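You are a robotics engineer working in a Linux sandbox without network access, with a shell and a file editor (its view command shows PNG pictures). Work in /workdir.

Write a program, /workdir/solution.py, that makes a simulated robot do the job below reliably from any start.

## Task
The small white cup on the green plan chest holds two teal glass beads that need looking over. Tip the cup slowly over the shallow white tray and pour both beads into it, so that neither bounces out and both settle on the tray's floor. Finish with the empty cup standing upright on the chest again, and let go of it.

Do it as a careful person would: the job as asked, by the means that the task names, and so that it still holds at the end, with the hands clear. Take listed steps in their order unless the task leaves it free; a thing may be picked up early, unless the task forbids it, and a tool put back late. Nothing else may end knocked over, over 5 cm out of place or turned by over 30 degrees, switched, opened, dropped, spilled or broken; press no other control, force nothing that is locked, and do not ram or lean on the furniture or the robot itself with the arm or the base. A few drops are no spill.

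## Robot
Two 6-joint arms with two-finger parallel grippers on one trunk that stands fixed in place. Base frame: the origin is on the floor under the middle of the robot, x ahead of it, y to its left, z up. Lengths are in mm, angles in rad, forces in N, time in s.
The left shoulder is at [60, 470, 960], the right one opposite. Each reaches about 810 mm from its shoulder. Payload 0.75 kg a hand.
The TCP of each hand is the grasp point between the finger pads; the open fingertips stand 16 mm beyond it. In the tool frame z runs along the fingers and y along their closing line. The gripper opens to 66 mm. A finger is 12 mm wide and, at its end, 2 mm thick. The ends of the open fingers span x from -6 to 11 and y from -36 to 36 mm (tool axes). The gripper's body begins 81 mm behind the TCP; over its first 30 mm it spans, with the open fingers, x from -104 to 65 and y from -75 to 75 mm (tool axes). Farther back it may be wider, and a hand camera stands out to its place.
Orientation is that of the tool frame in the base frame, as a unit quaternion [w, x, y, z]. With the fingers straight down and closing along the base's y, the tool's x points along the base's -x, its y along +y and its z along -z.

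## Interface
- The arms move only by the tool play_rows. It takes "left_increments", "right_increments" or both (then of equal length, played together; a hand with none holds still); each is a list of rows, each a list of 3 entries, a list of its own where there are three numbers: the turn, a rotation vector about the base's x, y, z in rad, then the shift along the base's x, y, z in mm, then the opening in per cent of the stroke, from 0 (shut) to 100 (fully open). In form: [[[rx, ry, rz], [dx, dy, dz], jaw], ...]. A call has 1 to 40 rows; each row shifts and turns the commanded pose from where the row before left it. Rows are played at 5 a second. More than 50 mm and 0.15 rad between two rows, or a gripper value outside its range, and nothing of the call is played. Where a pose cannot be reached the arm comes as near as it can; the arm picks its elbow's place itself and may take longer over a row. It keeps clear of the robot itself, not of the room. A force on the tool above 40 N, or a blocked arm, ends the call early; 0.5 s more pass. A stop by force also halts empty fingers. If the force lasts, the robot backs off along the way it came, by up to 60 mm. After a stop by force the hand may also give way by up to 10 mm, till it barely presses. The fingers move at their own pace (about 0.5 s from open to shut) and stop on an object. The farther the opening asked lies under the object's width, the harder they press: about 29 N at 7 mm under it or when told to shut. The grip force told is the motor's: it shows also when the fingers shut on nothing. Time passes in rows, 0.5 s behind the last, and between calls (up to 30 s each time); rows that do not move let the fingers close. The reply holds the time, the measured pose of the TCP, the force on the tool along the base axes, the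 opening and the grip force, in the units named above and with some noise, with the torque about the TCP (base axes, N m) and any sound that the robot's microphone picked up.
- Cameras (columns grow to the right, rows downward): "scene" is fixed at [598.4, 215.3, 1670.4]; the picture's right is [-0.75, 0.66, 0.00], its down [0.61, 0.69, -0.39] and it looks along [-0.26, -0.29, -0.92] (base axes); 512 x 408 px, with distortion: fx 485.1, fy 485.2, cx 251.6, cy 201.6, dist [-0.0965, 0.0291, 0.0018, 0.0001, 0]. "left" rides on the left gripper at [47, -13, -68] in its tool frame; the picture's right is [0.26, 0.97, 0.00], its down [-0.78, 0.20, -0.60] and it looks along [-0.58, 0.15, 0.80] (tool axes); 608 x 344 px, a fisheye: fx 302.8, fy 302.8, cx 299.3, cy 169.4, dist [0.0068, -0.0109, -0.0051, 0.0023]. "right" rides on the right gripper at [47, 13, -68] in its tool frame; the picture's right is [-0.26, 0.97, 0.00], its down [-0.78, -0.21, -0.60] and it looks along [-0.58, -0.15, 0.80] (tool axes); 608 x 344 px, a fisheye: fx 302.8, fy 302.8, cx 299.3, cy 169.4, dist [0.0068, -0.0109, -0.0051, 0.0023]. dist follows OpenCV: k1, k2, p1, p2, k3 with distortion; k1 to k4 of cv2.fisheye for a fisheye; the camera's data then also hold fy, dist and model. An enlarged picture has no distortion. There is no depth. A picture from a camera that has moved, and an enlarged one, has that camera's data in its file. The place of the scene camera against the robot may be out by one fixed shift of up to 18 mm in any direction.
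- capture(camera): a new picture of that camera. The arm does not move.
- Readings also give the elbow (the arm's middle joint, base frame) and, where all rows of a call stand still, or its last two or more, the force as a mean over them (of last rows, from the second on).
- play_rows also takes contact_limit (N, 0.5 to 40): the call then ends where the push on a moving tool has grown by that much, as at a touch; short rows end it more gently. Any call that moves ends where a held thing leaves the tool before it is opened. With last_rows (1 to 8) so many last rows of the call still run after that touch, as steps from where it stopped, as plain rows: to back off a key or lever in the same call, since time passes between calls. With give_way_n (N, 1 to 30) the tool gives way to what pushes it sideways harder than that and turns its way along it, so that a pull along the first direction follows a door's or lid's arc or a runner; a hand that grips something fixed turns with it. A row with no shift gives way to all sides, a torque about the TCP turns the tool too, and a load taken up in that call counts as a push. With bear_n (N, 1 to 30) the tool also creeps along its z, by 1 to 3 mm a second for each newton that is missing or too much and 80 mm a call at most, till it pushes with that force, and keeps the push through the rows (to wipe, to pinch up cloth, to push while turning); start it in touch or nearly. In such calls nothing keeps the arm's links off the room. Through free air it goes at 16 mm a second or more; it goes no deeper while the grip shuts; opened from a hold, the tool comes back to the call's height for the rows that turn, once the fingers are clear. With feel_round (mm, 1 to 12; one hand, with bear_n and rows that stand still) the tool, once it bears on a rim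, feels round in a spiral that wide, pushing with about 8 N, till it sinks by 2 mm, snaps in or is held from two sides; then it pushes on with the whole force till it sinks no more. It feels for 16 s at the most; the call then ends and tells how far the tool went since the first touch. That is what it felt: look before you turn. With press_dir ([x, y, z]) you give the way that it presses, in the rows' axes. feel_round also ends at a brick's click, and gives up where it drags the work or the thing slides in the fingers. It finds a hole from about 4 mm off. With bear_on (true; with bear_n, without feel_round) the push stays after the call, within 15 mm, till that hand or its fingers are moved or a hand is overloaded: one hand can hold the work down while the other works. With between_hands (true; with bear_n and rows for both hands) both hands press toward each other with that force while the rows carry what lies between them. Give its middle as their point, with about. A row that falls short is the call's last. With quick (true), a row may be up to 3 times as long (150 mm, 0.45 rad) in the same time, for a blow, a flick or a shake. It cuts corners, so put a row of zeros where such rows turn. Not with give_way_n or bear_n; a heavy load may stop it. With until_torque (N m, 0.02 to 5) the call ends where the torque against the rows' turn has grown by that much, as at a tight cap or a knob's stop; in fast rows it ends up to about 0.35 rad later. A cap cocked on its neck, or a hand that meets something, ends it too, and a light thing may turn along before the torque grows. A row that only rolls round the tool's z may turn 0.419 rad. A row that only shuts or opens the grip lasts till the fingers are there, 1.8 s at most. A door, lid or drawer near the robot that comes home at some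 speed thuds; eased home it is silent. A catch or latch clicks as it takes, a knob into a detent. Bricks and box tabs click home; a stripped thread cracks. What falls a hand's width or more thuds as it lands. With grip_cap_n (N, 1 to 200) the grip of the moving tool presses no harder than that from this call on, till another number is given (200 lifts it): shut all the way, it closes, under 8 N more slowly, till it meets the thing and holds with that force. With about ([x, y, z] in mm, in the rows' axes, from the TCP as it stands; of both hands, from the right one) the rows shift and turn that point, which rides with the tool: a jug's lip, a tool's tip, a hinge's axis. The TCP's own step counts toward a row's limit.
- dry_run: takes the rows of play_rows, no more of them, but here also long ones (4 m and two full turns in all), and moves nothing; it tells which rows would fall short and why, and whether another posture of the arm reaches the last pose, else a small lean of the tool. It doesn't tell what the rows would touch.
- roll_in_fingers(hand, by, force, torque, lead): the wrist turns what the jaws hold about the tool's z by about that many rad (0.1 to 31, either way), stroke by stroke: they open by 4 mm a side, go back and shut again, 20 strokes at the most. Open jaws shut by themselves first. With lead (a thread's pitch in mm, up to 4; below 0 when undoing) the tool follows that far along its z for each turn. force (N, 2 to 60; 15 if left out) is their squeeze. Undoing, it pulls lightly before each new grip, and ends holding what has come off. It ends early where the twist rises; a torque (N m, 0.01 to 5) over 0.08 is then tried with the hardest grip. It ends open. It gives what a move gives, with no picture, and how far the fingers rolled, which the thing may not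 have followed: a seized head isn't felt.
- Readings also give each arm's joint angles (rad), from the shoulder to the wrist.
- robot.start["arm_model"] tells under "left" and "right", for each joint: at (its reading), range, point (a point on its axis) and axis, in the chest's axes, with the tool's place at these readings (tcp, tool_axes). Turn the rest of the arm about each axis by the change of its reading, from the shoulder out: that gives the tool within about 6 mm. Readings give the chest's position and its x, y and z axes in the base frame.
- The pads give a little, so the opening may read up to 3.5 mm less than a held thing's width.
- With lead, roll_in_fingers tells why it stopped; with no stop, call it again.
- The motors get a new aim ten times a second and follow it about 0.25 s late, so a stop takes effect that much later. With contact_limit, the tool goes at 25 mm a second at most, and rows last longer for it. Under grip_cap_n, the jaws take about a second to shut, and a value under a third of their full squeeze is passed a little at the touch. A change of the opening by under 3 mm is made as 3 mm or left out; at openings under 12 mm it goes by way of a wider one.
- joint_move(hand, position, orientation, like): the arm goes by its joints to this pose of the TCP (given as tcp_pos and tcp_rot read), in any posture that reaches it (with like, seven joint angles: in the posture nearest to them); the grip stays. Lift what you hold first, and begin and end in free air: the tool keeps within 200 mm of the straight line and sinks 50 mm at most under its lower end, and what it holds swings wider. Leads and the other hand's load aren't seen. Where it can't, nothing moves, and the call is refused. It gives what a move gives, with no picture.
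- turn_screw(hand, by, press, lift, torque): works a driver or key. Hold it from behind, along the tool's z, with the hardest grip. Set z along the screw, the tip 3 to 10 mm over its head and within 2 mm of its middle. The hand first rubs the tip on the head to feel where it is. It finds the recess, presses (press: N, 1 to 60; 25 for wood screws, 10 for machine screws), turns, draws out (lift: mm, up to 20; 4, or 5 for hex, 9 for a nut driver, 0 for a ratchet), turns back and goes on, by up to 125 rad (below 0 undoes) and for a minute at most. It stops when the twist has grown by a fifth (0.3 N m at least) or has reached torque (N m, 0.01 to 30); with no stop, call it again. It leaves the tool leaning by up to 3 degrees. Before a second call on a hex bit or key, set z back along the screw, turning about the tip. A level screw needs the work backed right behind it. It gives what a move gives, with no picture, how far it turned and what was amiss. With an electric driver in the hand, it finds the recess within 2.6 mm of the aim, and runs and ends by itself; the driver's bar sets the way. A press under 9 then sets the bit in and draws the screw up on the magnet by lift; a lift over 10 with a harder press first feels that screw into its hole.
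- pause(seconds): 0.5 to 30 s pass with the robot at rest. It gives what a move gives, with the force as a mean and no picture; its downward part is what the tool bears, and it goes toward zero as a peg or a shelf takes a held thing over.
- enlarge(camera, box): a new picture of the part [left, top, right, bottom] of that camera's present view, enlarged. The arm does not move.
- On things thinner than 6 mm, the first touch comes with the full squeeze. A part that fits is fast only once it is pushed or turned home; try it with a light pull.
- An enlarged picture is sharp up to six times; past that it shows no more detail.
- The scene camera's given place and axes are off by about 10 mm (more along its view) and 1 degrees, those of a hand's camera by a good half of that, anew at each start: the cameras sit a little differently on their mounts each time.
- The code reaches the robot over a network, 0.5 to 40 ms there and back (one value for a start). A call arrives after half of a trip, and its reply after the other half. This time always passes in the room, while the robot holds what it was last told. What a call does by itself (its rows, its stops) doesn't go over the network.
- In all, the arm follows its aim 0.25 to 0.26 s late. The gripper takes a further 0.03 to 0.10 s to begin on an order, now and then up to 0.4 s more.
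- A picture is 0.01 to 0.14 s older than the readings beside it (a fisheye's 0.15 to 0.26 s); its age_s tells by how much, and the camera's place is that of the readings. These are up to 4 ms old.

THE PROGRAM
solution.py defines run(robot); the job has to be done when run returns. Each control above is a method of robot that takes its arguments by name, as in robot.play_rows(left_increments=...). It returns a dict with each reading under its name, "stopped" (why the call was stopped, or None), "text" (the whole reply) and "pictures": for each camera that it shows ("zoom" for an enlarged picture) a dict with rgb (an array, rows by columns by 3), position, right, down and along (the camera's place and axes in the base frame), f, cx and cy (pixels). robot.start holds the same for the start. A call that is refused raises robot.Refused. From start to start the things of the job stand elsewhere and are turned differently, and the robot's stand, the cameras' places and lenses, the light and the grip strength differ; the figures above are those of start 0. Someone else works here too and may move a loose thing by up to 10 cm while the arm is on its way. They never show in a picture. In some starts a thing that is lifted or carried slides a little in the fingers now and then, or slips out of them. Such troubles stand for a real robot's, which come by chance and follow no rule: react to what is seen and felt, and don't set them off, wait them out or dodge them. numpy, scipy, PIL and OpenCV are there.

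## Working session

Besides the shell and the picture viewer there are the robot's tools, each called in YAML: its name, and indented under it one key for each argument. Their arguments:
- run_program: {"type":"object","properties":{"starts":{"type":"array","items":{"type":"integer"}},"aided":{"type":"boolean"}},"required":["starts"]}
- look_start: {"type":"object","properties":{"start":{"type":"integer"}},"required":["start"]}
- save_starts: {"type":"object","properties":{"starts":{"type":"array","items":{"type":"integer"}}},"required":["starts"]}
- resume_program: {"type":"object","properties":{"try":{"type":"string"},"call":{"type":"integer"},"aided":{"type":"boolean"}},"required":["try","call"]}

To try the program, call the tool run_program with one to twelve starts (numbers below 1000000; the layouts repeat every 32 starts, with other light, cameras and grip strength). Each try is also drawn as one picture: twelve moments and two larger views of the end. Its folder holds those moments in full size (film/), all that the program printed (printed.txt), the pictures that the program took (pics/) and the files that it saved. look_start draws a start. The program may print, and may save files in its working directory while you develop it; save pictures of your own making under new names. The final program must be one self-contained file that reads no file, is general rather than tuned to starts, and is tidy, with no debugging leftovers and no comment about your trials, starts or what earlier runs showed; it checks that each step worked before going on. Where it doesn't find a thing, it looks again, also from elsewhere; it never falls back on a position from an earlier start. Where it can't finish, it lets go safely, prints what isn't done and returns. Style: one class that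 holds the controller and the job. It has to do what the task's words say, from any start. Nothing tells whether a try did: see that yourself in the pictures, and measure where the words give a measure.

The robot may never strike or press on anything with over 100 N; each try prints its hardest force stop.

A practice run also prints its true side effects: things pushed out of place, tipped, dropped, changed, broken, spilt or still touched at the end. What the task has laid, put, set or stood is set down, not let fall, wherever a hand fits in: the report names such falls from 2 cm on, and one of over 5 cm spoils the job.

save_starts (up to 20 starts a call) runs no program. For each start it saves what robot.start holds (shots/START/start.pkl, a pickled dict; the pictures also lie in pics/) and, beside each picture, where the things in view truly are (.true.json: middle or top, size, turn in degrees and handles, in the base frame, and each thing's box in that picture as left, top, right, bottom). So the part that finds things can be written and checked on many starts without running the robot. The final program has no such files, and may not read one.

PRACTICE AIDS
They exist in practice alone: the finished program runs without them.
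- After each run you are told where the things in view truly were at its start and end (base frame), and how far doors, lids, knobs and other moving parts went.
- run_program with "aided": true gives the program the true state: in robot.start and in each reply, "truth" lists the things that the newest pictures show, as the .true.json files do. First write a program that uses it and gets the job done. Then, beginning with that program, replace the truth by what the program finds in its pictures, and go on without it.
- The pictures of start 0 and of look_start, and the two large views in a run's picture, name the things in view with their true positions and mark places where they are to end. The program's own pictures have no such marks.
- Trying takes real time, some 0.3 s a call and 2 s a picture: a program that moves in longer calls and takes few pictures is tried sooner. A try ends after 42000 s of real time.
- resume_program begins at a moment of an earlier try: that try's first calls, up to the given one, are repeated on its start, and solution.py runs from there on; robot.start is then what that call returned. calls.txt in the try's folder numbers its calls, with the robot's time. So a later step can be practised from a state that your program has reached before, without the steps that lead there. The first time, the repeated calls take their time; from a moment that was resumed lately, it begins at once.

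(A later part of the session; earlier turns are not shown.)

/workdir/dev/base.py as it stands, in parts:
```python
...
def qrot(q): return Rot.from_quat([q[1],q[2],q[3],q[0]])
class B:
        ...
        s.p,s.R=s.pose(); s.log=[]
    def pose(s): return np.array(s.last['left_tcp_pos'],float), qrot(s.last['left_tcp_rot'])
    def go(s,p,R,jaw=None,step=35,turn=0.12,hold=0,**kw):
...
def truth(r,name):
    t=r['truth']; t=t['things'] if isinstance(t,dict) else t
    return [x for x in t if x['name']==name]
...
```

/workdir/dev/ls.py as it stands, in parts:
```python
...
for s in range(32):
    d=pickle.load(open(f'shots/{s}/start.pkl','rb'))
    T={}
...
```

run_program:
  starts: [32,33,36,43,46,63]
  aided: true

```text
start 32: the program ran to its end; ended at 25 s after 32 calls; force stops 0; side effects: none; picture: runs/010_start32/film.png
truly, at the start (base frame, mm): glazed cup middle [629.0, 35.0, 808.0], turned 45.0 degrees; developing tray middle [503.0, -88.0, 801.0], turned -134.0 degrees; barrel bead middle [636.0, 42.0, 787.0], turned 45.0 degrees; barrel bead middle [623.0, 29.0, 787.0], turned 45.0 degrees; light box power switch middle [439.0, -283.0, 789.0], turned to -0.0 degrees (shut 0.0, open 50.0)
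truly, at the end (base frame, mm): glazed cup middle [629.0, 35.0, 808.0], turned 45.0 degrees; developing tray middle [503.0, -88.0, 801.0], turned -134.0 degrees; barrel bead middle [636.0, 42.0, 787.0], turned 45.0 degrees; barrel bead middle [623.0, 29.0, 787.0], turned 45.0 degrees; light box power switch middle [439.0, -283.0, 789.0], turned to -0.0 degrees (shut 0.0, open 50.0); tracing sheet middle [608.0, -297.0, 812.0], turned 45.0 degrees; light box middle [608.0, -297.0, 793.0], turned -135.0 degrees; plan chest prints drawer middle [743.0, -8.0, 702.0], slid to 0.0 (shut 0.0, open 403.0); record player speed dial middle [806.0, 63.0, 857.0], turned to 0.0 degrees (shut 0.0, open 60.0); plan chest postcards drawer middle [743.0, -8.0, 604.0], slid to 0.0 (shut 0.0, open 403.0); record player cue lever middle [898.0, -118.0, 876.0], turned to 0.0 degrees (shut 0.0, open 50.0); record player tone arm middle [921.0, -93.0, 883.0], turned to 0.0 degrees (shut 0.0, open 32.0)
truly, parts that move: light box power switch turns from 0 (shut) to 50 (open) degrees: -0 at the start, -0 to -0 on the way, -0 at the end; record player speed dial turns from 0 (shut) to 60 (open) degrees: 0 at the start, 0 to 0 on the way, 0 at the end; plan chest prints drawer slides from 0 (shut) to 403 (open) mm: 0 at the start, 0 to 0 on the way, 0 at the end; plan chest postcards drawer slides from 0 (shut) to 403 (open) mm: 0 at the start, 0 to 0 on the way, 0 at the end; record player cue lever turns from 0 (shut) to 50 (open) degrees: 0 at the start, 0 to 0 on the way, 0 at the end; record player tone arm turns from 0 (shut) to 32 (open) degrees: 0 at the start, 0 to 0 on the way, 0 at the end; record player platter turns from 0 (shut) to 360 (open) degrees: 0 at the start, 0 to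 0 on the way, 0 at the end; plan chest paintings drawer slides from 0 (shut) to 403 (open) mm: 0 at the start, 0 to 0 on the way, 0 at the end

start 33: the program ran to its end; ended at 26 s after 32 calls; force stops 0; side effects: none; picture: runs/010_start33/film.png
truly, at the start (base frame, mm): glazed cup middle [629.0, 106.0, 808.0], turned 45.0 degrees; developing tray middle [491.0, -5.0, 801.0], turned -127.0 degrees; barrel bead middle [636.0, 112.0, 787.0], turned 45.0 degrees; barrel bead middle [623.0, 100.0, 787.0], turned 45.0 degrees; light box power switch middle [439.0, -213.0, 789.0], turned to -0.0 degrees (shut 0.0, open 50.0)
truly, at the end (base frame, mm): glazed cup middle [629.0, 106.0, 808.0], turned 45.0 degrees; developing tray middle [491.0, -5.0, 801.0], turned -127.0 degrees; barrel bead middle [636.0, 112.0, 787.0], turned 45.0 degrees; barrel bead middle [623.0, 100.0, 787.0], turned 45.0 degrees; light box power switch middle [439.0, -213.0, 789.0], turned to -0.0 degrees (shut 0.0, open 50.0); tracing sheet middle [608.0, -226.0, 812.0], turned 45.0 degrees; light box middle [608.0, -226.0, 793.0], turned -135.0 degrees; plan chest prints drawer middle [743.0, 63.0, 702.0], slid to 0.0 (shut 0.0, open 403.0); record player speed dial middle [806.0, 134.0, 857.0], turned to 0.0 degrees (shut 0.0, open 60.0); plan chest postcards drawer middle [743.0, 63.0, 604.0], slid to 0.0 (shut 0.0, open 403.0); record player cue lever middle [898.0, -47.0, 876.0], turned to 0.0 degrees (shut 0.0, open 50.0); record player tone arm middle [921.0, -22.0, 883.0], turned to 0.0 degrees (shut 0.0, open 32.0)
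truly, parts that move: light box power switch turns from 0 (shut) to 50 (open) degrees: -0 at the start, -0 to -0 on the way, -0 at the end; record player speed dial turns from 0 (shut) to 60 (open) degrees: 0 at the start, 0 to 0 on the way, 0 at the end; plan chest prints drawer slides from 0 (shut) to 403 (open) mm: 0 at the start, 0 to 0 on the way, 0 at the end; plan chest postcards drawer slides from 0 (shut) to 403 (open) mm: 0 at the start, 0 to 0 on the way, 0 at the end; record player cue lever turns from 0 (shut) to 50 (open) degrees: 0 at the start, 0 to 0 on the way, 0 at the end; record player tone arm turns from 0 (shut) to 32 (open) degrees: 0 at the start, 0 to 0 on the way, 0 at the end; record player platter turns from 0 (shut) to 360 (open) degrees: 0 at the start, 0 to 0 on the way, 0 at the end; plan chest paintings drawer slides from 0 (shut) to 403 (open) mm: 0 at the start, 0 to 0 on the way, 0 at the end

start 36: the program ran to its end; ended at 25 s after 32 calls; force stops 0; side effects: none; picture: runs/010_start36/film.png
truly, at the start (base frame, mm): glazed cup middle [665.0, 141.0, 808.0], turned 45.0 degrees; developing tray middle [499.0, 1.0, 801.0], turned 36.0 degrees; barrel bead middle [658.0, 135.0, 787.0], turned 45.0 degrees; light box power switch middle [474.0, -177.0, 789.0], turned to -0.0 degrees (shut 0.0, open 50.0)
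truly, at the end (base frame, mm): glazed cup middle [665.0, 141.0, 808.0], turned 45.0 degrees; developing tray middle [501.0, 1.0, 801.0], turned 36.0 degrees; barrel bead middle [658.0, 135.0, 787.0], turned 45.0 degrees; light box power switch middle [474.0, -177.0, 789.0], turned to -0.0 degrees (shut 0.0, open 50.0); tracing sheet middle [643.0, -191.0, 812.0], turned 45.0 degrees; light box middle [643.0, -191.0, 793.0], turned -135.0 degrees; plan chest prints drawer middle [778.0, 98.0, 702.0], slid to 0.0 (shut 0.0, open 403.0); record player speed dial middle [841.0, 170.0, 857.0], turned to 0.0 degrees (shut 0.0, open 60.0); plan chest postcards drawer middle [778.0, 98.0, 604.0], slid to 0.0 (shut 0.0, open 403.0)
truly, parts that move: light box power switch turns from 0 (shut) to 50 (open) degrees: -0 at the start, -0 to -0 on the way, -0 at the end; record player speed dial turns from 0 (shut) to 60 (open) degrees: 0 at the start, 0 to 0 on the way, 0 at the end; plan chest prints drawer slides from 0 (shut) to 403 (open) mm: 0 at the start, 0 to 0 on the way, 0 at the end; plan chest postcards drawer slides from 0 (shut) to 403 (open) mm: 0 at the start, 0 to 0 on the way, 0 at the end; record player cue lever turns from 0 (shut) to 50 (open) degrees: 0 at the start, 0 to 0 on the way, 0 at the end; record player tone arm turns from 0 (shut) to 32 (open) degrees: 0 at the start, 0 to 0 on the way, 0 at the end; record player platter turns from 0 (shut) to 360 (open) degrees: 0 at the start, 0 to 0 on the way, 0 at the end; plan chest paintings drawer slides from 0 (shut) to 403 (open) mm: 0 at the start, 0 to 0 on the way, 0 at the end

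start 43: the program ran to its end; ended at 26 s after 32 calls; force stops 0; side effects: none; picture: runs/010_start43/film.png
truly, at the start (base frame, mm): glazed cup middle [629.0, 106.0, 808.0], turned 45.0 degrees; developing tray middle [474.0, -31.0, 801.0], turned -135.0 degrees; barrel bead middle [636.0, 112.0, 787.0], turned 45.0 degrees; barrel bead middle [623.0, 100.0, 787.0], turned 45.0 degrees; light box power switch middle [439.0, -213.0, 789.0], turned to -0.0 degrees (shut 0.0, open 50.0)
truly, at the end (base frame, mm): glazed cup middle [629.0, 106.0, 808.0], turned 45.0 degrees; developing tray middle [474.0, -31.0, 801.0], turned -135.0 degrees; barrel bead middle [636.0, 112.0, 787.0], turned 45.0 degrees; barrel bead middle [623.0, 100.0, 787.0], turned 45.0 degrees; light box power switch middle [439.0, -213.0, 789.0], turned to -0.0 degrees (shut 0.0, open 50.0); tracing sheet middle [608.0, -226.0, 812.0], turned 45.0 degrees; light box middle [608.0, -226.0, 793.0], turned -135.0 degrees; plan chest prints drawer middle [743.0, 63.0, 702.0], slid to 0.0 (shut 0.0, open 403.0); record player speed dial middle [806.0, 134.0, 857.0], turned to 0.0 degrees (shut 0.0, open 60.0); plan chest postcards drawer middle [743.0, 63.0, 604.0], slid to 0.0 (shut 0.0, open 403.0); record player cue lever middle [898.0, -47.0, 876.0], turned to 0.0 degrees (shut 0.0, open 50.0)
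truly, parts that move: light box power switch turns from 0 (shut) to 50 (open) degrees: -0 at the start, -0 to -0 on the way, -0 at the end; record player speed dial turns from 0 (shut) to 60 (open) degrees: 0 at the start, 0 to 0 on the way, 0 at the end; plan chest prints drawer slides from 0 (shut) to 403 (open) mm: 0 at the start, 0 to 0 on the way, 0 at the end; plan chest postcards drawer slides from 0 (shut) to 403 (open) mm: 0 at the start, 0 to 0 on the way, 0 at the end; record player cue lever turns from 0 (shut) to 50 (open) degrees: 0 at the start, 0 to 0 on the way, 0 at the end; record player tone arm turns from 0 (shut) to 32 (open) degrees: 0 at the start, 0 to 0 on the way, 0 at the end; record player platter turns from 0 (shut) to 360 (open) degrees: 0 at the start, 0 to 0 on the way, 0 at the end; plan chest paintings drawer slides from 0 (shut) to 403 (open) mm: 0 at the start, 0 to 0 on the way, 0 at the end

start 46: the program ran to its end; ended at 26 s after 32 calls; force stops 0; side effects: none; picture: runs/010_start46/film.png
truly, at the start (base frame, mm): glazed cup middle [629.0, 106.0, 808.0], turned 45.0 degrees; developing tray middle [450.0, -39.0, 801.0], turned -131.0 degrees; barrel bead middle [636.0, 112.0, 787.0], turned 45.0 degrees; barrel bead middle [623.0, 100.0, 787.0], turned 45.0 degrees; light box power switch middle [439.0, -213.0, 789.0], turned to -0.0 degrees (shut 0.0, open 50.0); tracing sheet middle [608.0, -226.0, 812.0], turned 45.0 degrees
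truly, at the end (base frame, mm): glazed cup middle [629.0, 106.0, 808.0], turned 45.0 degrees; developing tray middle [450.0, -39.0, 801.0], turned -131.0 degrees; barrel bead middle [636.0, 112.0, 787.0], turned 45.0 degrees; barrel bead middle [623.0, 100.0, 787.0], turned 45.0 degrees; light box power switch middle [439.0, -213.0, 789.0], turned to -0.0 degrees (shut 0.0, open 50.0); tracing sheet middle [608.0, -226.0, 812.0], turned 45.0 degrees; light box middle [608.0, -226.0, 793.0], turned -135.0 degrees; plan chest prints drawer middle [743.0, 63.0, 702.0], slid to 0.0 (shut 0.0, open 403.0); record player speed dial middle [806.0, 134.0, 857.0], turned to 0.0 degrees (shut 0.0, open 60.0); plan chest postcards drawer middle [743.0, 63.0, 604.0], slid to 0.0 (shut 0.0, open 403.0)
truly, parts that move: light box power switch turns from 0 (shut) to 50 (open) degrees: -0 at the start, -0 to -0 on the way, -0 at the end; record player speed dial turns from 0 (shut) to 60 (open) degrees: 0 at the start, 0 to 0 on the way, 0 at the end; plan chest prints drawer slides from 0 (shut) to 403 (open) mm: 0 at the start, 0 to 0 on the way, 0 at the end; plan chest postcards drawer slides from 0 (shut) to 403 (open) mm: 0 at the start, 0 to 0 on the way, 0 at the end; record player cue lever turns from 0 (shut) to 50 (open) degrees: 0 at the start, 0 to 0 on the way, 0 at the end; record player tone arm turns from 0 (shut) to 32 (open) degrees: 0 at the start, 0 to 0 on the way, 0 at the end; record player platter turns from 0 (shut) to 360 (open) degrees: 0 at the start, 0 to 0 on the way, 0 at the end; plan chest paintings drawer slides from 0 (shut) to 403 (open) mm: 0 at the start, 0 to 0 on the way, 0 at the end

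start 63: the program ran to its end; ended at 27 s after 32 calls; force stops 0; side effects: none; picture: runs/010_start63/film.png
truly, at the start (base frame, mm): glazed cup middle [629.0, 106.0, 808.0], turned 45.0 degrees; developing tray middle [477.0, -19.0, 801.0], turned 52.0 degrees; barrel bead middle [623.0, 100.0, 787.0], turned 45.0 degrees; light box power switch middle [439.0, -213.0, 789.0], turned to -0.0 degrees (shut 0.0, open 50.0)
truly, at the end (base frame, mm): glazed cup middle [629.0, 106.0, 808.0], turned 45.0 degrees; developing tray middle [477.0, -19.0, 801.0], turned 52.0 degrees; barrel bead middle [623.0, 100.0, 787.0], turned 45.0 degrees; light box power switch middle [439.0, -213.0, 789.0], turned to -0.0 degrees (shut 0.0, open 50.0); tracing sheet middle [608.0, -226.0, 812.0], turned 45.0 degrees; light box middle [608.0, -226.0, 793.0], turned -135.0 degrees; plan chest prints drawer middle [743.0, 63.0, 702.0], slid to 0.0 (shut 0.0, open 403.0); record player speed dial middle [806.0, 134.0, 857.0], turned to 0.0 degrees (shut 0.0, open 60.0); plan chest postcards drawer middle [743.0, 63.0, 604.0], slid to 0.0 (shut 0.0, open 403.0); record player cue lever middle [898.0, -47.0, 876.0], turned to 0.0 degrees (shut 0.0, open 50.0)
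truly, parts that move: light box power switch turns from 0 (shut) to 50 (open) degrees: -0 at the start, -0 to -0 on the way, -0 at the end; record player speed dial turns from 0 (shut) to 60 (open) degrees: 0 at the start, 0 to 0 on the way, 0 at the end; plan chest prints drawer slides from 0 (shut) to 403 (open) mm: 0 at the start, 0 to 0 on the way, 0 at the end; plan chest postcards drawer slides from 0 (shut) to 403 (open) mm: 0 at the start, 0 to 0 on the way, 0 at the end; record player cue lever turns from 0 (shut) to 50 (open) degrees: 0 at the start, 0 to 0 on the way, 0 at the end; record player tone arm turns from 0 (shut) to 32 (open) degrees: 0 at the start, 0 to 0 on the way, 0 at the end; record player platter turns from 0 (shut) to 360 (open) degrees: 0 at the start, 0 to 0 on the way, 0 at the end; plan chest paintings drawer slides from 0 (shut) to 403 (open) mm: 0 at the start, 0 to 0 on the way, 0 at the end
```

```bash
cd /workdir; cat > dev/t.py <<'E'
import sys,glob; sys.path.insert(0,'dev'); from base import *
rows=[]
np.set_printoptions(precision=0)
for f in sorted(glob.glob('runs/010_*/log.pkl')):
    L=pickle.load(open(f,'rb')); print(f)
    prev=None;k=[0,1,3,4,5,6]; J=[]
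    for t,r in L:
        if t=='lag':
            tag,qc,q=r
            if prev is None: prev=q
            J.append((tag,((q-prev)*1000)[k],((qc-q)*1000)[k])); prev=q
        elif t not in('pose',) and '36' in f: print(t,[x['centre'] for x in truth(r,'developing tray')],end=' ')
    if '32' in f or '43' in f:
        for j in J: print(j[0].ljust(8),j[1].astype(int),j[2].astype(int))
    else: print(np.array([J[i][2] for i in (2,3,4,9,14,20)]).astype(int).tolist())
    ims=[r['pictures']['left']['rgb'] for t,r in L if t in('survey','A','B','P20','P200')]
    rows.append(np.hstack([cv2.resize(i,None,fx=.62,fy=.62,interpolation=cv2.INTER_AREA) for i in ims]))
cv2.imwrite('dev/m.png',np.vstack(rows)[...,::-1])
E
python3 dev/t.py
```

```text
runs/010_start32/log.pkl
survey   [0 0 0 0 0 0] [ -1  -7 -10   2 -10  -3]
A        [ 104  141  151 -597 -818  587] [  3  -3  -7 -16 -11  12]
B        [ -19  176 -171   11  -13  -25] [ -2  -2 -23   2  -3  -7]
up       [   0    2  -84   84  104 -106] [ -2 -57 -15   1   4  -4]
j        [ 19   2 -42  36  40  29] [  3  -9 -13   4   4   5]
j        [ -3   0   3  -2 -10  -4] [  0 -24  -4  -5   2  -2]
j        [ -6   0  11 -12  -9  -8] [ -2 -39  -3  -5   0  -6]
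j        [ -8  -2  12 -22  -9 -13] [ -4 -57   0   1  -7  -9]
j        [-16 -28  21  -7 -21 -28] [  0 -54   0 -11  -6   0]
j        [-11 -24  23 -28 -27 -18] [ -2 -55  -3  -3   1  -2]
j        [ 2 -2  2  4  6 11] [  3 -38 -17   4   7  -1]
j        [ 9  0 -7  8 12 17] [  1 -23 -22   8   7  -6]
j        [  7   5 -21  21  16  11] [  4  -8 -17   3   6  -1]
j        [ 14  26 -23  18  23  18] [  3  -9 -14   4   3   0]
j        [ 12  23 -16  20  16  16] [  3  -7 -18   4   7   3]
pour20   [ 293  -24  126 -270  -37  328] [  2 -40 -20  -8   5   2]
pour40   [  50   -6  136 -628  -39  309] [  3 -18   2 -16   4   9]
pour70   [   2    9  163 -673   39   87] [ -3  -6   2 -12   5   8]
pour100  [ -26   58   58 -383  126 -184] [-1 -3  0 -8 10 -2]
pour150  [  -1   27    0  -10   17 -862] [ 0 -8 -8 -7  5  0]
pour200  [   0    0   -2    0    2 -866] [ 0 -8 -6 -7  3 -5]
runs/010_start33/log.pkl
[[-2, 0, -23, 1, -1, -5], [-2, -52, -13, 3, 6, -2], [0, -9, -9, 6, 1, 2], [-3, -52, 5, -5, -14, 0], [1, -8, -14, 6, 2, -4], [-4, -7, -4, -5, 5, -5]]
runs/010_start36/log.pkl
start [[499.0, 1.0, 801.0]] scup [[499.0, 1.0, 801.0]] stray [[499.0, 1.0, 801.0]] survey [[499.0, 1.0, 801.0]] svcup [[499.0, 1.0, 801.0]] A [[499.0, 1.0, 801.0]] B [[499.0, 1.0, 801.0]] Bz [[499.0, 1.0, 801.0]] P20 [[499.0, 1.0, 801.0]] P150 [[501.0, 1.0, 801.0]] P200 [[501.0, 1.0, 801.0]] [[-3, -7, -16, 1, -12, -5], [-1, -48, -20, 5, 6, -10], [4, -4, -22, 5, 8, 2], [-2, -50, -3, -1, 0, -8], [0, -9, -10, 5, -3, 0], [0, -7, -4, 0, 6, -7]]
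runs/010_start43/log.pkl
survey   [0 0 0 0 0 0] [  6  -7  -9  -1 -10   7]
A        [ 122  167  133 -731 -805  754] [ 4 -6 -5 -5 -4  3]
B        [ -19  159 -121   -2  -34   -7] [ -4  -4 -23  -3  -2  -1]
up       [  -2  -27  -56  119   87 -143] [ -2 -45 -25   6  11  -7]
j        [ 21   6 -38  35  47  35] [  1  -1 -27  10   4  -2]
j        [ 0  0  0 -7 -4 -2] [ -5 -16 -15   5  -3 -12]
j        [ -8   0   5 -10  -8 -10] [ -5 -31  -8   3  -7 -14]
j        [-11  -2  14 -15 -18 -16] [ -4 -49  -6   3  -5 -14]
j        [-14 -27  22 -15 -27 -27] [ -2 -46  -8  -1   2  -6]
j        [-14 -19  10 -16 -12 -26] [ -1 -52   0  -5  -5   0]
j        [2 0 2 9 0 7] [  4 -37 -13  -2   6   4]
j        [ 7  0 -6  8 14 10] [  4 -22 -19   1   4   6]
j        [ 10   1 -14  14  13  25] [  4  -3 -21   3   6  -3]
j        [ 16  26 -20  14  21  28] [  1  -5 -21   9   5 -11]
j        [ 10  26 -20  27  21   9] [  3  -6 -20   1   4   0]
pour20   [ 364  -74  212 -358  -53  422] [  1 -52   7 -16  -1  12]
pour40   [  56    3  118 -687   76  395] [  3  -6   4 -20   7  10]
pour70   [  -2   53  125 -601  153   16] [ -1  -6   3 -11  10   1]
pour100  [ -26   81   40 -308  182 -270] [ -3  -6   3 -12   9   0]
pour150  [  -2   24    2  -13   18 -854] [-1 -4 -5 -6  6 -5]
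pour200  [   0    4   -2   -3    3 -870] [-1 -9 -3 -3  3 -7]
runs/010_start46/log.pkl
[[-4, -4, -25, 5, -4, -8], [-4, -56, -8, 3, 1, -5], [0, -13, -4, 0, 0, 8], [-3, -52, 4, -7, -7, 0], [1, -9, -9, 3, -4, 6], [-1, -8, 1, -5, 4, -2]]
runs/010_start63/log.pkl
[[-6, -5, -19, -3, -9, 0], [-2, -49, -20, 4, 6, -5], [3, -8, -13, -3, 0, 11], [-5, -55, 9, 1, -14, -9], [1, -11, -9, 3, -4, 1], [-2, -6, -3, -3, 3, -11]]
```

View /workdir/dev/m.png

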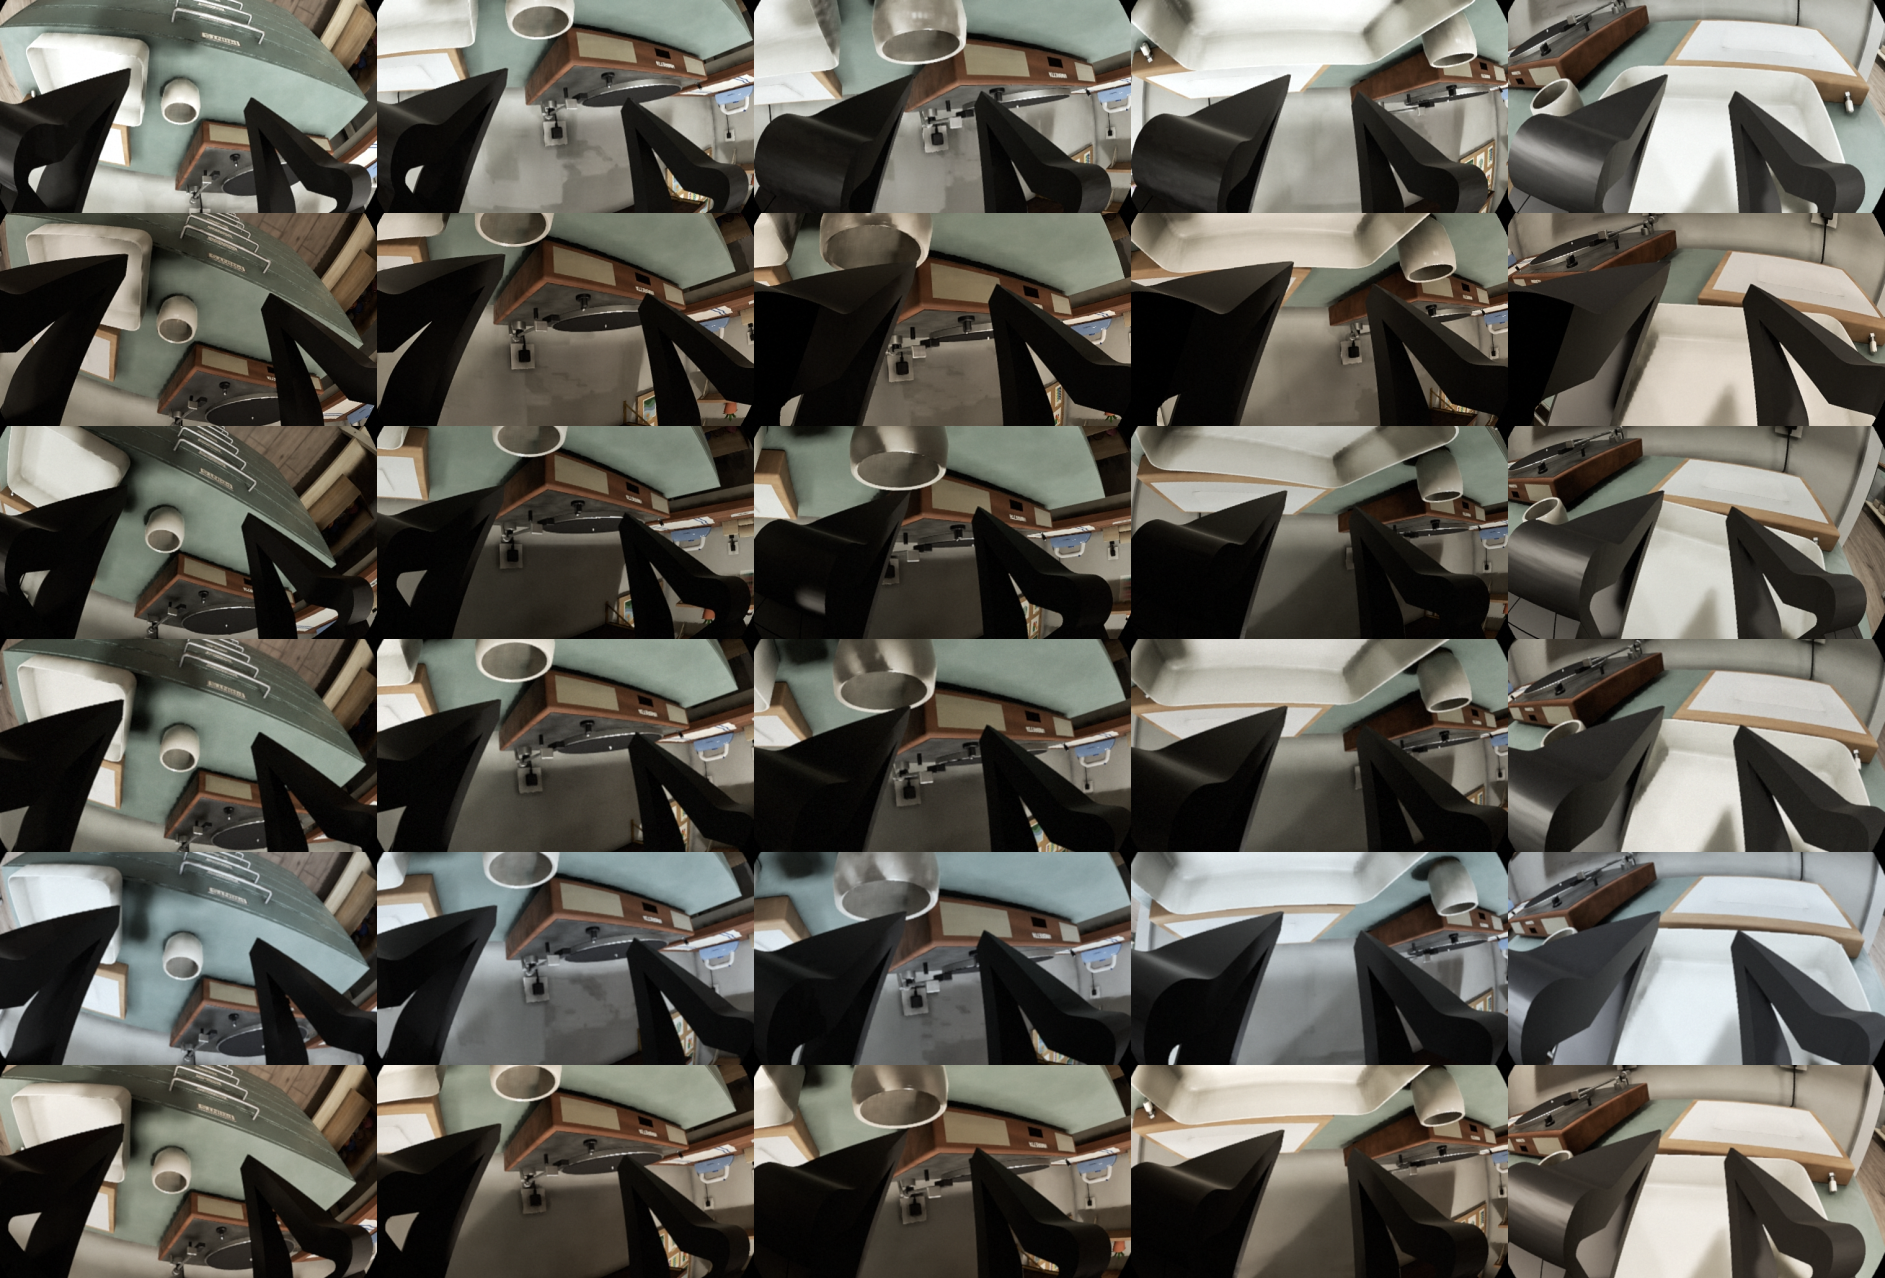

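```bash
cd /workdir; cat > dev/t.py <<'E'
import sys,glob; sys.path.insert(0,'dev'); from base import *
rows=[]
for f in sorted(glob.glob('runs/010_*/log.pkl')):
    L=pickle.load(open(f,'rb'))
    rows+=[cv2.resize(r['pictures']['zoom']['rgb'],(512,512)) for t,r in L if t in('stray',)]
cv2.imwrite('dev/m.png',np.vstack([np.hstack(rows[:3]),np.hstack(rows[3:])])[...,::-1])
E
python3 dev/t.py
```

```text
(no output)
```

View /workdir/dev/m.png

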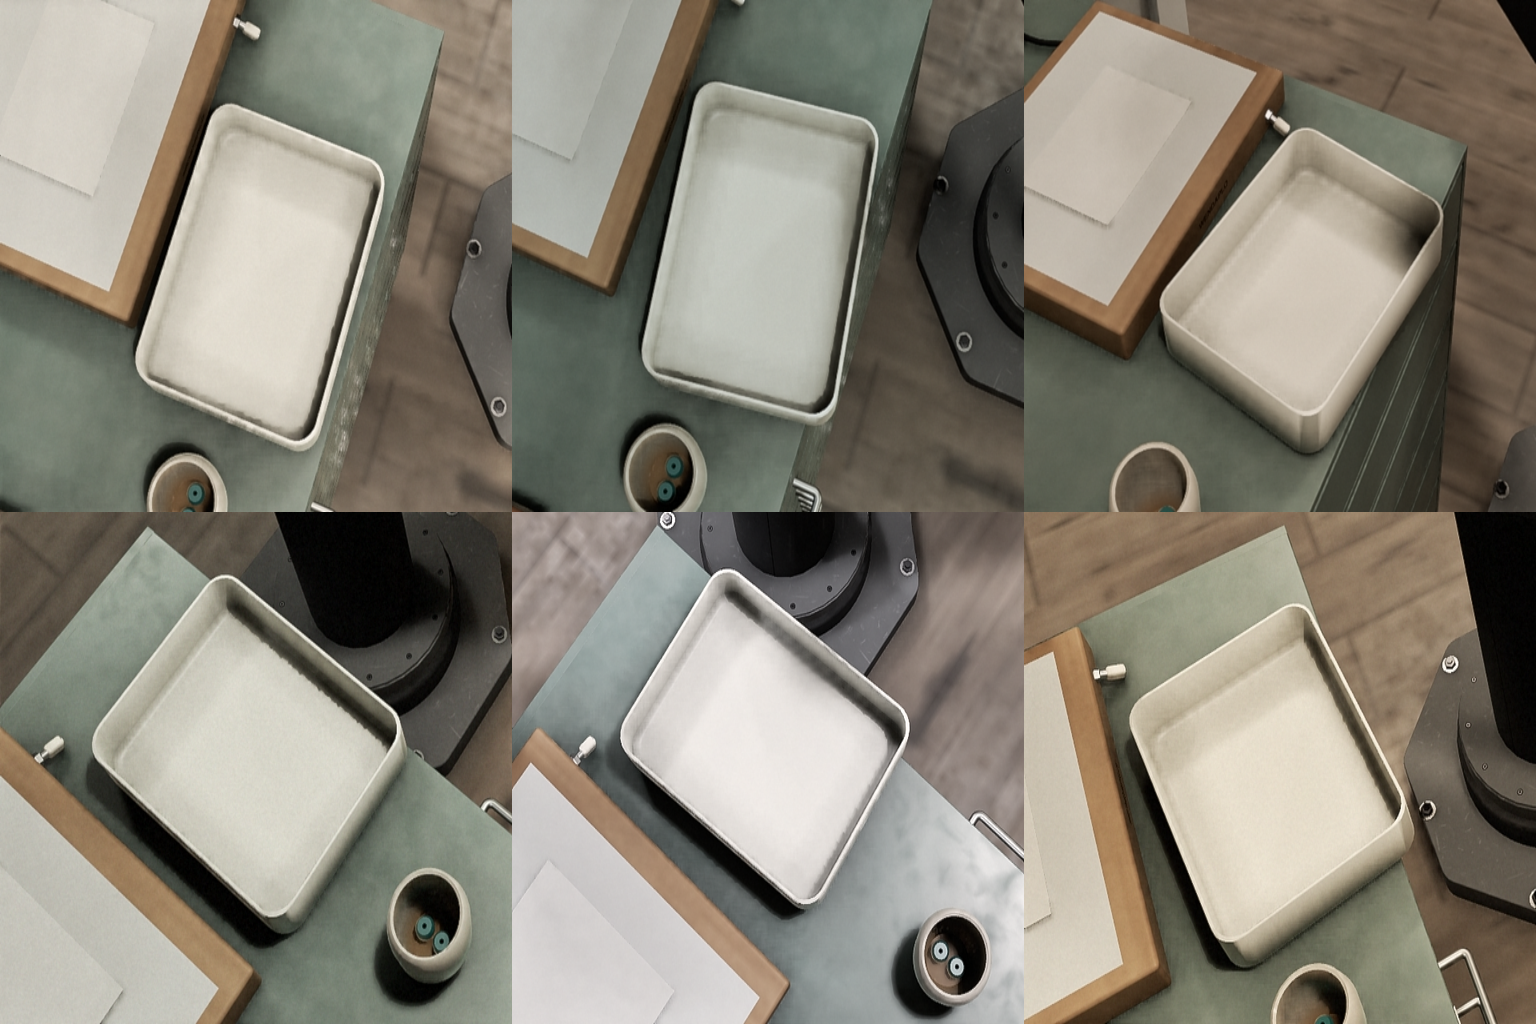

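```bash
cd /workdir; cat > dev/vis.py <<'E'
import cv2
import numpy as np
from scipy.spatial.transform import Rotation as Rot

X, Y, Z = np.eye(3)
LEVEL = Rot.identity()


def unit(v):
    return v / np.maximum(np.linalg.norm(v, axis=-1, keepdims=True), 1e-9)


def outline(half_x, half_y, radius, z):
    """Points round a level rectangle with round corners; a circle if all three are equal."""
    angle = (np.arange(48) + 0.5) * np.pi / 24
    c, s = np.cos(angle), np.sin(angle)
    return np.column_stack([np.sign(c) * (half_x - radius) + radius * c,
                            np.sign(s) * (half_y - radius) + radius * s, np.full(48, z)])


def finger(side, opening, length):
    """The last `length` mm of a finger as two rings in the tool frame."""
    rings = []
    for back in (length, 0.0):
        low, high = -FP[0] - FP[1] * back, FP[2] + FP[3] * back
        inner, outer = opening / 2 + FP[4] + FP[5] * back, opening / 2 + FP[6] + FP[7] * back
        rings.append([[x, side * y, 16 - back] for x, y in ((low, inner), (high, inner), (high, outer), (low, outer))])
    return np.array(rings)

FP = np.array([6, .3, 6, .25, 0, .05, 2, .42])

CUP_HEIGHT, CUP_RADIUS, CUP_MOUTH = 64.0, 33.5, 25.9
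TRAY_SIZE = np.array([220.0, 170.0, 50.0])
CUP = dict(rings=np.array([outline(r, r, r, z) for r, z in ((21, -64), (31.3, -51), (33.5, -16.5), (29.3, 0))]),
           mouth=outline(CUP_MOUTH, CUP_MOUTH, CUP_MOUTH, 0))
TRAY = dict(rings=np.array([outline(110 - d, 85 - d, 22 - d, z) for d, z in ((5, -50), (0, -42), (0, 0))]),
            mouth=outline(107, 82, 19, 0))


def project(cam, points):
    """Pixels of points, for the pinhole, radial and fisheye cameras."""
    rel = np.asarray(points, float) - cam["position"]
    x, y, z = rel @ cam["right"], rel @ cam["down"], rel @ cam["along"]
    if cam.get("model") == "fisheye":
        r = np.hypot(x, y) + 1e-9
        t = np.minimum(np.arctan2(r, z), 1.5)
        gain = t * np.polyval(np.r_[cam["dist"][::-1], 1], t * t) / r
        u, v = x * gain, y * gain
    else:
        u, v = x / np.maximum(z, 1e-3), y / np.maximum(z, 1e-3)
        if cam.get("model") == "radial":
            k1, k2, p1, p2, k3 = cam["dist"]
            r2 = np.minimum(u * u + v * v, 1.2)
            gain = np.polyval([k3, k2, k1, 1], r2)
            u, v = (u * gain + 2 * p1 * u * v + p2 * (r2 + 2 * u * u),
                    v * gain + 2 * p2 * u * v + p1 * (r2 + 2 * v * v))
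    return np.stack([cam["f"] * u + cam["cx"], cam.get("fy", cam["f"]) * v + cam["cy"]], axis=-1)


def sample(image, uv):
    """Values of an image at pixels, nan outside it."""
    flat = np.asarray(uv, np.float32).reshape(-1, uv.shape[-2], 2)
    values = cv2.remap(image, flat, None, cv2.INTER_LINEAR, borderValue=(np.nan,) * 4)
    return values.reshape(uv.shape[:-1] + image.shape[2:])


def tones(cam, blur=0.8):
    """Log brightness, greenness and blueness of a picture; nan where it is masked."""
    r, g, b = np.moveaxis(np.log(cv2.GaussianBlur(cam["rgb"].astype(np.float32), (0, 0), blur) + 20), -1, 0)
    image = np.dstack([(r + g + b) / 3, 3 * (g - r), 1.5 * (b - g)])
    if "mask" in cam:
        image[cam["mask"]] = np.nan
    return image


ANY, DARKER_OUT, BRIGHTER_OUT = 0, -1, 1


def contour(body, eye, spacing):
    """The edges of a convex body as seen from `eye` in its frame: points, tangents and polarities."""
    rings = body["rings"]
    ahead = np.roll(rings, -1, axis=1)
    middle = rings.mean(axis=(0, 1))
    centres = (rings[:-1] + rings[1:] + ahead[:-1] + ahead[1:]) / 4
    normals = np.cross(ahead[1:] - rings[:-1], rings[1:] - ahead[:-1])
    normals *= np.sign(((centres - middle) * normals).sum(-1, keepdims=True))
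    sides = ((eye - centres) * normals).sum(-1) > 0
    count = rings.shape[1]
    facing = np.vstack([np.full(count, eye[2] < rings[0, 0, 2]), sides, np.full(count, eye[2] > rings[-1, 0, 2])])
    edges = [(rings[k, i], ahead[k, i], DARKER_OUT if k == len(rings) - 1 else body.get("polarity", ANY))
             for k, i in np.argwhere(facing[1:] != facing[:-1])]
    edges += [(rings[k, i], rings[k + 1, i], body.get("polarity", ANY)) for k, i in np.argwhere(sides != np.roll(sides, 1, axis=1))]
    if "mouth" in body and eye[2] > 4:
        edges += [(a, b, BRIGHTER_OUT) for a, b in zip(body["mouth"], np.roll(body["mouth"], -1, axis=0))]
    points, tangents, polarity = [], [], []
    for a, b, sign in edges:
        n = max(1, round(np.linalg.norm(b - a) / spacing))
        for share in (np.arange(n) + 0.5) / n:
            points.append(a + share * (b - a))
            tangents.append(unit(b - a))
            polarity.append(sign)
    polarity = np.array(polarity)
    inside = np.where(polarity[:, None] == BRIGHTER_OUT, 0, middle)
    return np.array(points), np.array(tangents), inside, polarity
E
echo
```

```text
(no output)
```

```bash
cd /workdir; python3 - <<'E'
s=open('dev/vis.py').read()
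s=s[:s.index('ANY, DARKER_OUT')]
s=s.replace('''CUP = dict(rings''','''ANY, DARKER_OUT, BRIGHTER_OUT = 0, -1, 1
CUP = dict(side=ANY, top=DARKER_OUT, rings''').replace('TRAY = dict(rings','TRAY = dict(side=ANY, top=DARKER_OUT, rings')
s+='''
def slopes(cam):
    """The gradients of the tones along the columns and the rows."""
    image = tones(cam)
    return np.gradient(image, axis=1), np.gradient(image, axis=0)


def edge_strength(gradients, uv, normals, polarity):
    """From 0 to 1, how well the picture shows an edge across `normals` at pixels `uv`; nan if hidden."""
    gx, gy = (sample(g, uv) for g in gradients)
    across = gx * normals[..., :1] + gy * normals[..., 1:]
    along = gy * normals[..., :1] - gx * normals[..., 1:]
    size = np.linalg.norm(across, axis=-1)
    size = np.maximum(size - np.linalg.norm(along, axis=-1), 0) * (polarity * across[..., 0] >= -0.25 * size)
    return size / (size + 0.04)


def contour(body, eye, spacing):
    """The edges of a convex body as seen from `eye` in its frame: points, tangents, inner points, polarities."""
    rings = body["rings"]
    ahead = np.roll(rings, -1, axis=1)
    middle = rings.mean(axis=(0, 1))
    centres = (rings[:-1] + rings[1:] + ahead[:-1] + ahead[1:]) / 4
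    normals = np.cross(ahead[1:] - rings[:-1], rings[1:] - ahead[:-1])
    normals *= np.sign(((centres - middle) * normals).sum(-1, keepdims=True))
    sides = ((eye - centres) * normals).sum(-1) > 0
    foot = sides[0] if body.get("cut") else np.full(rings.shape[1], eye[2] < rings[0, 0, 2])
    facing = np.vstack([foot, sides, np.full(rings.shape[1], eye[2] > rings[-1, 0, 2])])
    edges = [(rings[k, i], ahead[k, i], middle, body["top" if k == len(rings) - 1 else "side"])
             for k, i in np.argwhere(facing[1:] != facing[:-1])]
    edges += [(rings[k, i], rings[k + 1, i], middle, body["side"])
              for k, i in np.argwhere(sides != np.roll(sides, 1, axis=1))]
    if "mouth" in body and eye[2] > 4:
        edges += [(a, b, np.zeros(3), BRIGHTER_OUT) for a, b in zip(body["mouth"], np.roll(body["mouth"], -1, axis=0))]
    rows = []
    for a, b, inner, polarity in edges:
        n = max(1, round(np.linalg.norm(b - a) / spacing))
        rows += [np.r_[a + share * (b - a), unit(b - a), inner, polarity] for share in (np.arange(n) + 0.5) / n]
    return np.array(rows)


def drawn(cam, model, place, turn):
    """The contour of a model (a list of bodies) in a picture: body points, pixels, outward normals, polarities."""
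    eye = turn.inv().apply(cam["position"] - place)
    rows = np.vstack([contour(body, eye, body.get("spacing", 3.0)) for body in model])
    points = rows[:, :3]
    uv, further, inner = (project(cam, place + turn.apply(p)) for p in (points, points + 0.1 * rows[:, 3:6], rows[:, 6:9]))
    normals = unit(further - uv)[:, ::-1] * [1, -1]
    normals *= np.sign(((uv - inner) * normals).sum(-1, keepdims=True))
    return points, uv, normals, rows[:, 9]


def scan(cam, model, place, turn, reach, depth):
    """The place within `reach` mm across the view and `depth` mm along it where the model's edges show best."""
    gradients = slopes(cam)
    ray = place - cam["position"]
    across = unit(np.cross(cam["down"], ray))
    basis = np.array([across, unit(np.cross(ray, across))])
    centre = project(cam, place)
    pixels_per_mm = project(cam, place + basis) - centre
    step = max(1.5 / np.linalg.norm(pixels_per_mm[0]), reach / 24)
    grid = np.arange(-reach, reach + 1e-6, step)
    shifts = np.stack(np.meshgrid(grid, grid), axis=-1).reshape(-1, 2)
    best = (-1.0, place)
    for farther in np.linspace(-depth, depth, 9):
        moved = place + farther * unit(ray)
        _, uv, normals, polarity = drawn(cam, model, moved, turn)
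        keep = slice(None, None, max(1, len(uv) // 70))
        strength = edge_strength(gradients, uv[keep] + (shifts @ pixels_per_mm)[:, None], normals[keep], polarity[keep])
        scores = np.nan_to_num(strength, nan=0.15).mean(axis=1)
        k = scores.argmax()
        if scores[k] > best[0]:
            best = (scores[k], moved + shifts[k] @ basis * (1 + farther / np.linalg.norm(ray)))
    return best[1]


def fit(cam, model, place, turn, slack, reach):
    """Pull a model onto the picture's edges, from up to `reach` mm off.

    `slack` is how far it is expected to shift (mm) and turn (rad) along the base axes. Returns place, turn,
    the share of its visible contour that lies on edges, and the share that is visible.
    """
    gradients = slopes(cam)
    scale = cam["f"] / np.linalg.norm(place - cam["position"])
    slack, moved = np.maximum(slack, 1e-6), np.zeros(6)
    for span in np.geomspace(max(reach * scale, 2.5), max(0.6 * scale, 2.0), 7):
        points, uv, normals, polarity = drawn(cam, model, place, turn)
        offsets = np.linspace(-span, span, 2 * int(2 * span) + 1)
        strength = edge_strength(gradients, uv + offsets[:, None, None] * normals, normals, polarity)
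        visible = ~np.isnan(strength[len(offsets) // 2])
        strength = np.nan_to_num(strength)
        peak = (strength > np.roll(strength, 1, axis=0)) & (strength >= np.roll(strength, -1, axis=0))
        peak[[0, -1]] = False
        rated = peak * strength * np.exp(-0.5 * (offsets[:, None] / span) ** 2)
        k, i = rated.argmax(axis=0), np.arange(len(uv))
        found = visible & (rated[k, i] > 0.12)
        if found.sum() < 8:
            return place, turn, 0.0, visible.mean()
        before, top, after = (strength[(k + d) % len(offsets), i] for d in (-1, 0, 1))
        miss = offsets[k] + (offsets[1] - offsets[0]) * 0.5 * (after - before) / np.maximum(2 * top - before - after, 1e-6)
        arms = turn.apply(points)
        motions = [np.tile(axis, (len(arms), 1)) for axis in np.eye(3)] + [np.cross(axis, arms) for axis in np.eye(3)]
        jacobian = np.column_stack([((project(cam, place + arms + 1e-3 * m) - uv) * normals).sum(-1) * 1e3 for m in motions])
        change = np.zeros(6)
        for _ in range(6):
            weight = found * top / (1 + ((miss - jacobian @ change) / (0.3 * span)) ** 2) / (0.3 * span) ** 2
            change = np.linalg.solve(jacobian.T * weight @ jacobian + np.diag(slack ** -2.0),
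                                     jacobian.T * weight @ miss - moved / slack ** 2)
        moved += change
        place, turn = place + change[:3], Rot.from_rotvec(change[3:]) * turn
    on_edge = found & (top > 0.2) & (np.abs(miss - jacobian @ change) < 0.5 * span)
    return place, turn, on_edge.sum() / visible.sum(), visible.mean()


def fingers(opening, length=24.0):
    return [dict(rings=finger(side, opening, length), side=BRIGHTER_OUT, top=BRIGHTER_OUT, cut=True, spacing=1.0)
            for side in (-1, 1)]
'''
open('dev/vis.py','w').write(s)
E
cat > dev/fing.py <<'E'
import sys,glob,time; sys.path.insert(0,'dev')
import vis; from vis import *
from base import pickle,qrot
from scipy.optimize import least_squares
np.set_printoptions(precision=2,suppress=True,linewidth=160)
def toolcam(c,r):
    R=qrot(r['left_tcp_rot']).inv(); c=dict(c)
    c['position']=R.apply(c['position']-r['left_tcp_pos'])
    for k in('right','down','along'): c[k]=R.apply(c[k])
    return c
cams=[]
for s in range(32):
    d=pickle.load(open(f'shots/{s}/start.pkl','rb')); cams.append(toolcam(d['pictures']['left'],d))
def draw(c,model,p,R,box,z=3):
    im=cv2.resize((255*(c['rgb']/255.)**.6).astype(np.uint8),None,fx=z,fy=z,interpolation=cv2.INTER_CUBIC)
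    for u in drawn(c,model,p,R)[1]: cv2.circle(im,(int((u[0]+.5)*z),int((u[1]+.5)*z)),1,(255,0,0),-1)
    return im[box[1]*z:box[3]*z,box[0]*z:box[2]*z]
def allfit():
    out=[]
    for c in cams:
        m=fingers(66); p=scan(c,m,np.zeros(3),LEVEL,12,12)
        out.append(fit(c,m,p,LEVEL,[10,10,10,.01,.01,.01],2))
    return out
if __name__=='__main__':
  t=time.time(); F=allfit(); print(time.time()-t)
  for it in range(4):
    # shape refit
    obs=[]
    for c,(p,R,q,v) in zip(cams,F):
        pts,uv,n,pol=drawn(c,fingers(66),p,R); off=np.linspace(-5,5,41)
        st=np.nan_to_num(edge_strength(slopes(c),uv+off[:,None,None]*n,n,pol)); k=st.argmax(0); ok=st.max(0)>.4
        # barycentric description
        side=np.sign(pts[:,1]); back=16-pts[:,2]; FP=vis.FP
        a=(pts[:,0]+FP[0]+FP[1]*back)/(FP[0]+FP[2]+(FP[1]+FP[3])*back); i0=33+FP[4]+FP[5]*back; b=(abs(pts[:,1])-i0)/(33+FP[6]+FP[7]*back-i0)
        obs.append((side[ok],back[ok],a[ok],b[ok],(uv+off[k][:,None]*n)[ok],n[ok],R))
    def res(x):
        FP=x[:8]; T=x[8:].reshape(-1,3); o=[]
        for c,t,(side,back,a,b,uv,n,R) in zip(cams,T,obs):
            P=np.c_[-(FP[0]+FP[1]*back)*(1-a)+a*(FP[2]+FP[3]*back), side*(33+(FP[4]+FP[5]*back)*(1-b)+b*(FP[6]+FP[7]*back)),16-back]
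            o.append(((project(c,t+R.apply(P))-uv)*n).sum(1))
        return np.r_[np.concatenate(o),T.ravel()/3,(FP[0]-FP[2])*20,(FP[0]-6)*3,(FP[6]-FP[4]-2)*5,(FP[4]-.3)*5,(FP[5]-.05)*100,(FP[7]-.4)*100]
    r=least_squares(res,np.r_[vis.FP,np.array([f[0] for f in F]).ravel()],loss='soft_l1',f_scale=.5,max_nfev=8); vis.FP[:]=r.x[:8]; print(vis.FP,np.median(abs(r.fun)))
    F=allfit()
  T=np.array([f[0] for f in F]); print(T.mean(0),T.std(0),T.min(0),T.max(0),np.array([f[2] for f in F]))
  ims=[draw(cams[i],fingers(66),*F[i][:2],(130,50,460,230),2) for i in np.argsort([f[2] for f in F])[[0,1,2,10,20,30]]]
  cv2.imwrite('dev/m.png',np.vstack([np.hstack(ims[:3]),np.hstack(ims[3:])])[...,::-1])
E
python3 dev/fing.py
```

```text
9.923879861831665
[ 3.71  0.42  5.76  0.24 -1.13  0.13  1.63  0.41] 0.5630983408073416
[ 3.34  0.35  5.71  0.23 -1.48  0.1   0.54  0.41] 0.2600676994458353
[ 3.38  0.34  5.85  0.23 -1.47  0.1   0.11  0.41] 0.24340931822047912
[ 3.38  0.34  5.9   0.23 -1.46  0.1  -0.08  0.41] 0.24419995091419433
[ 4.72 -0.57 -3.77] [4.55 3.43 4.43] [ -3.39  -9.84 -13.13] [15.66  5.27  6.86] [0.98 0.8  0.96 0.99 0.98 0.98 0.93 0.42 0.93 0.98 0.96 0.96 1.   0.97 0.97 0.97 0.92 0.92 0.92 0.98 0.94 0.98 0.98 0.95 0.97 0.98 0.93 1.   0.91 0.93 0.98
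 0.98]
```

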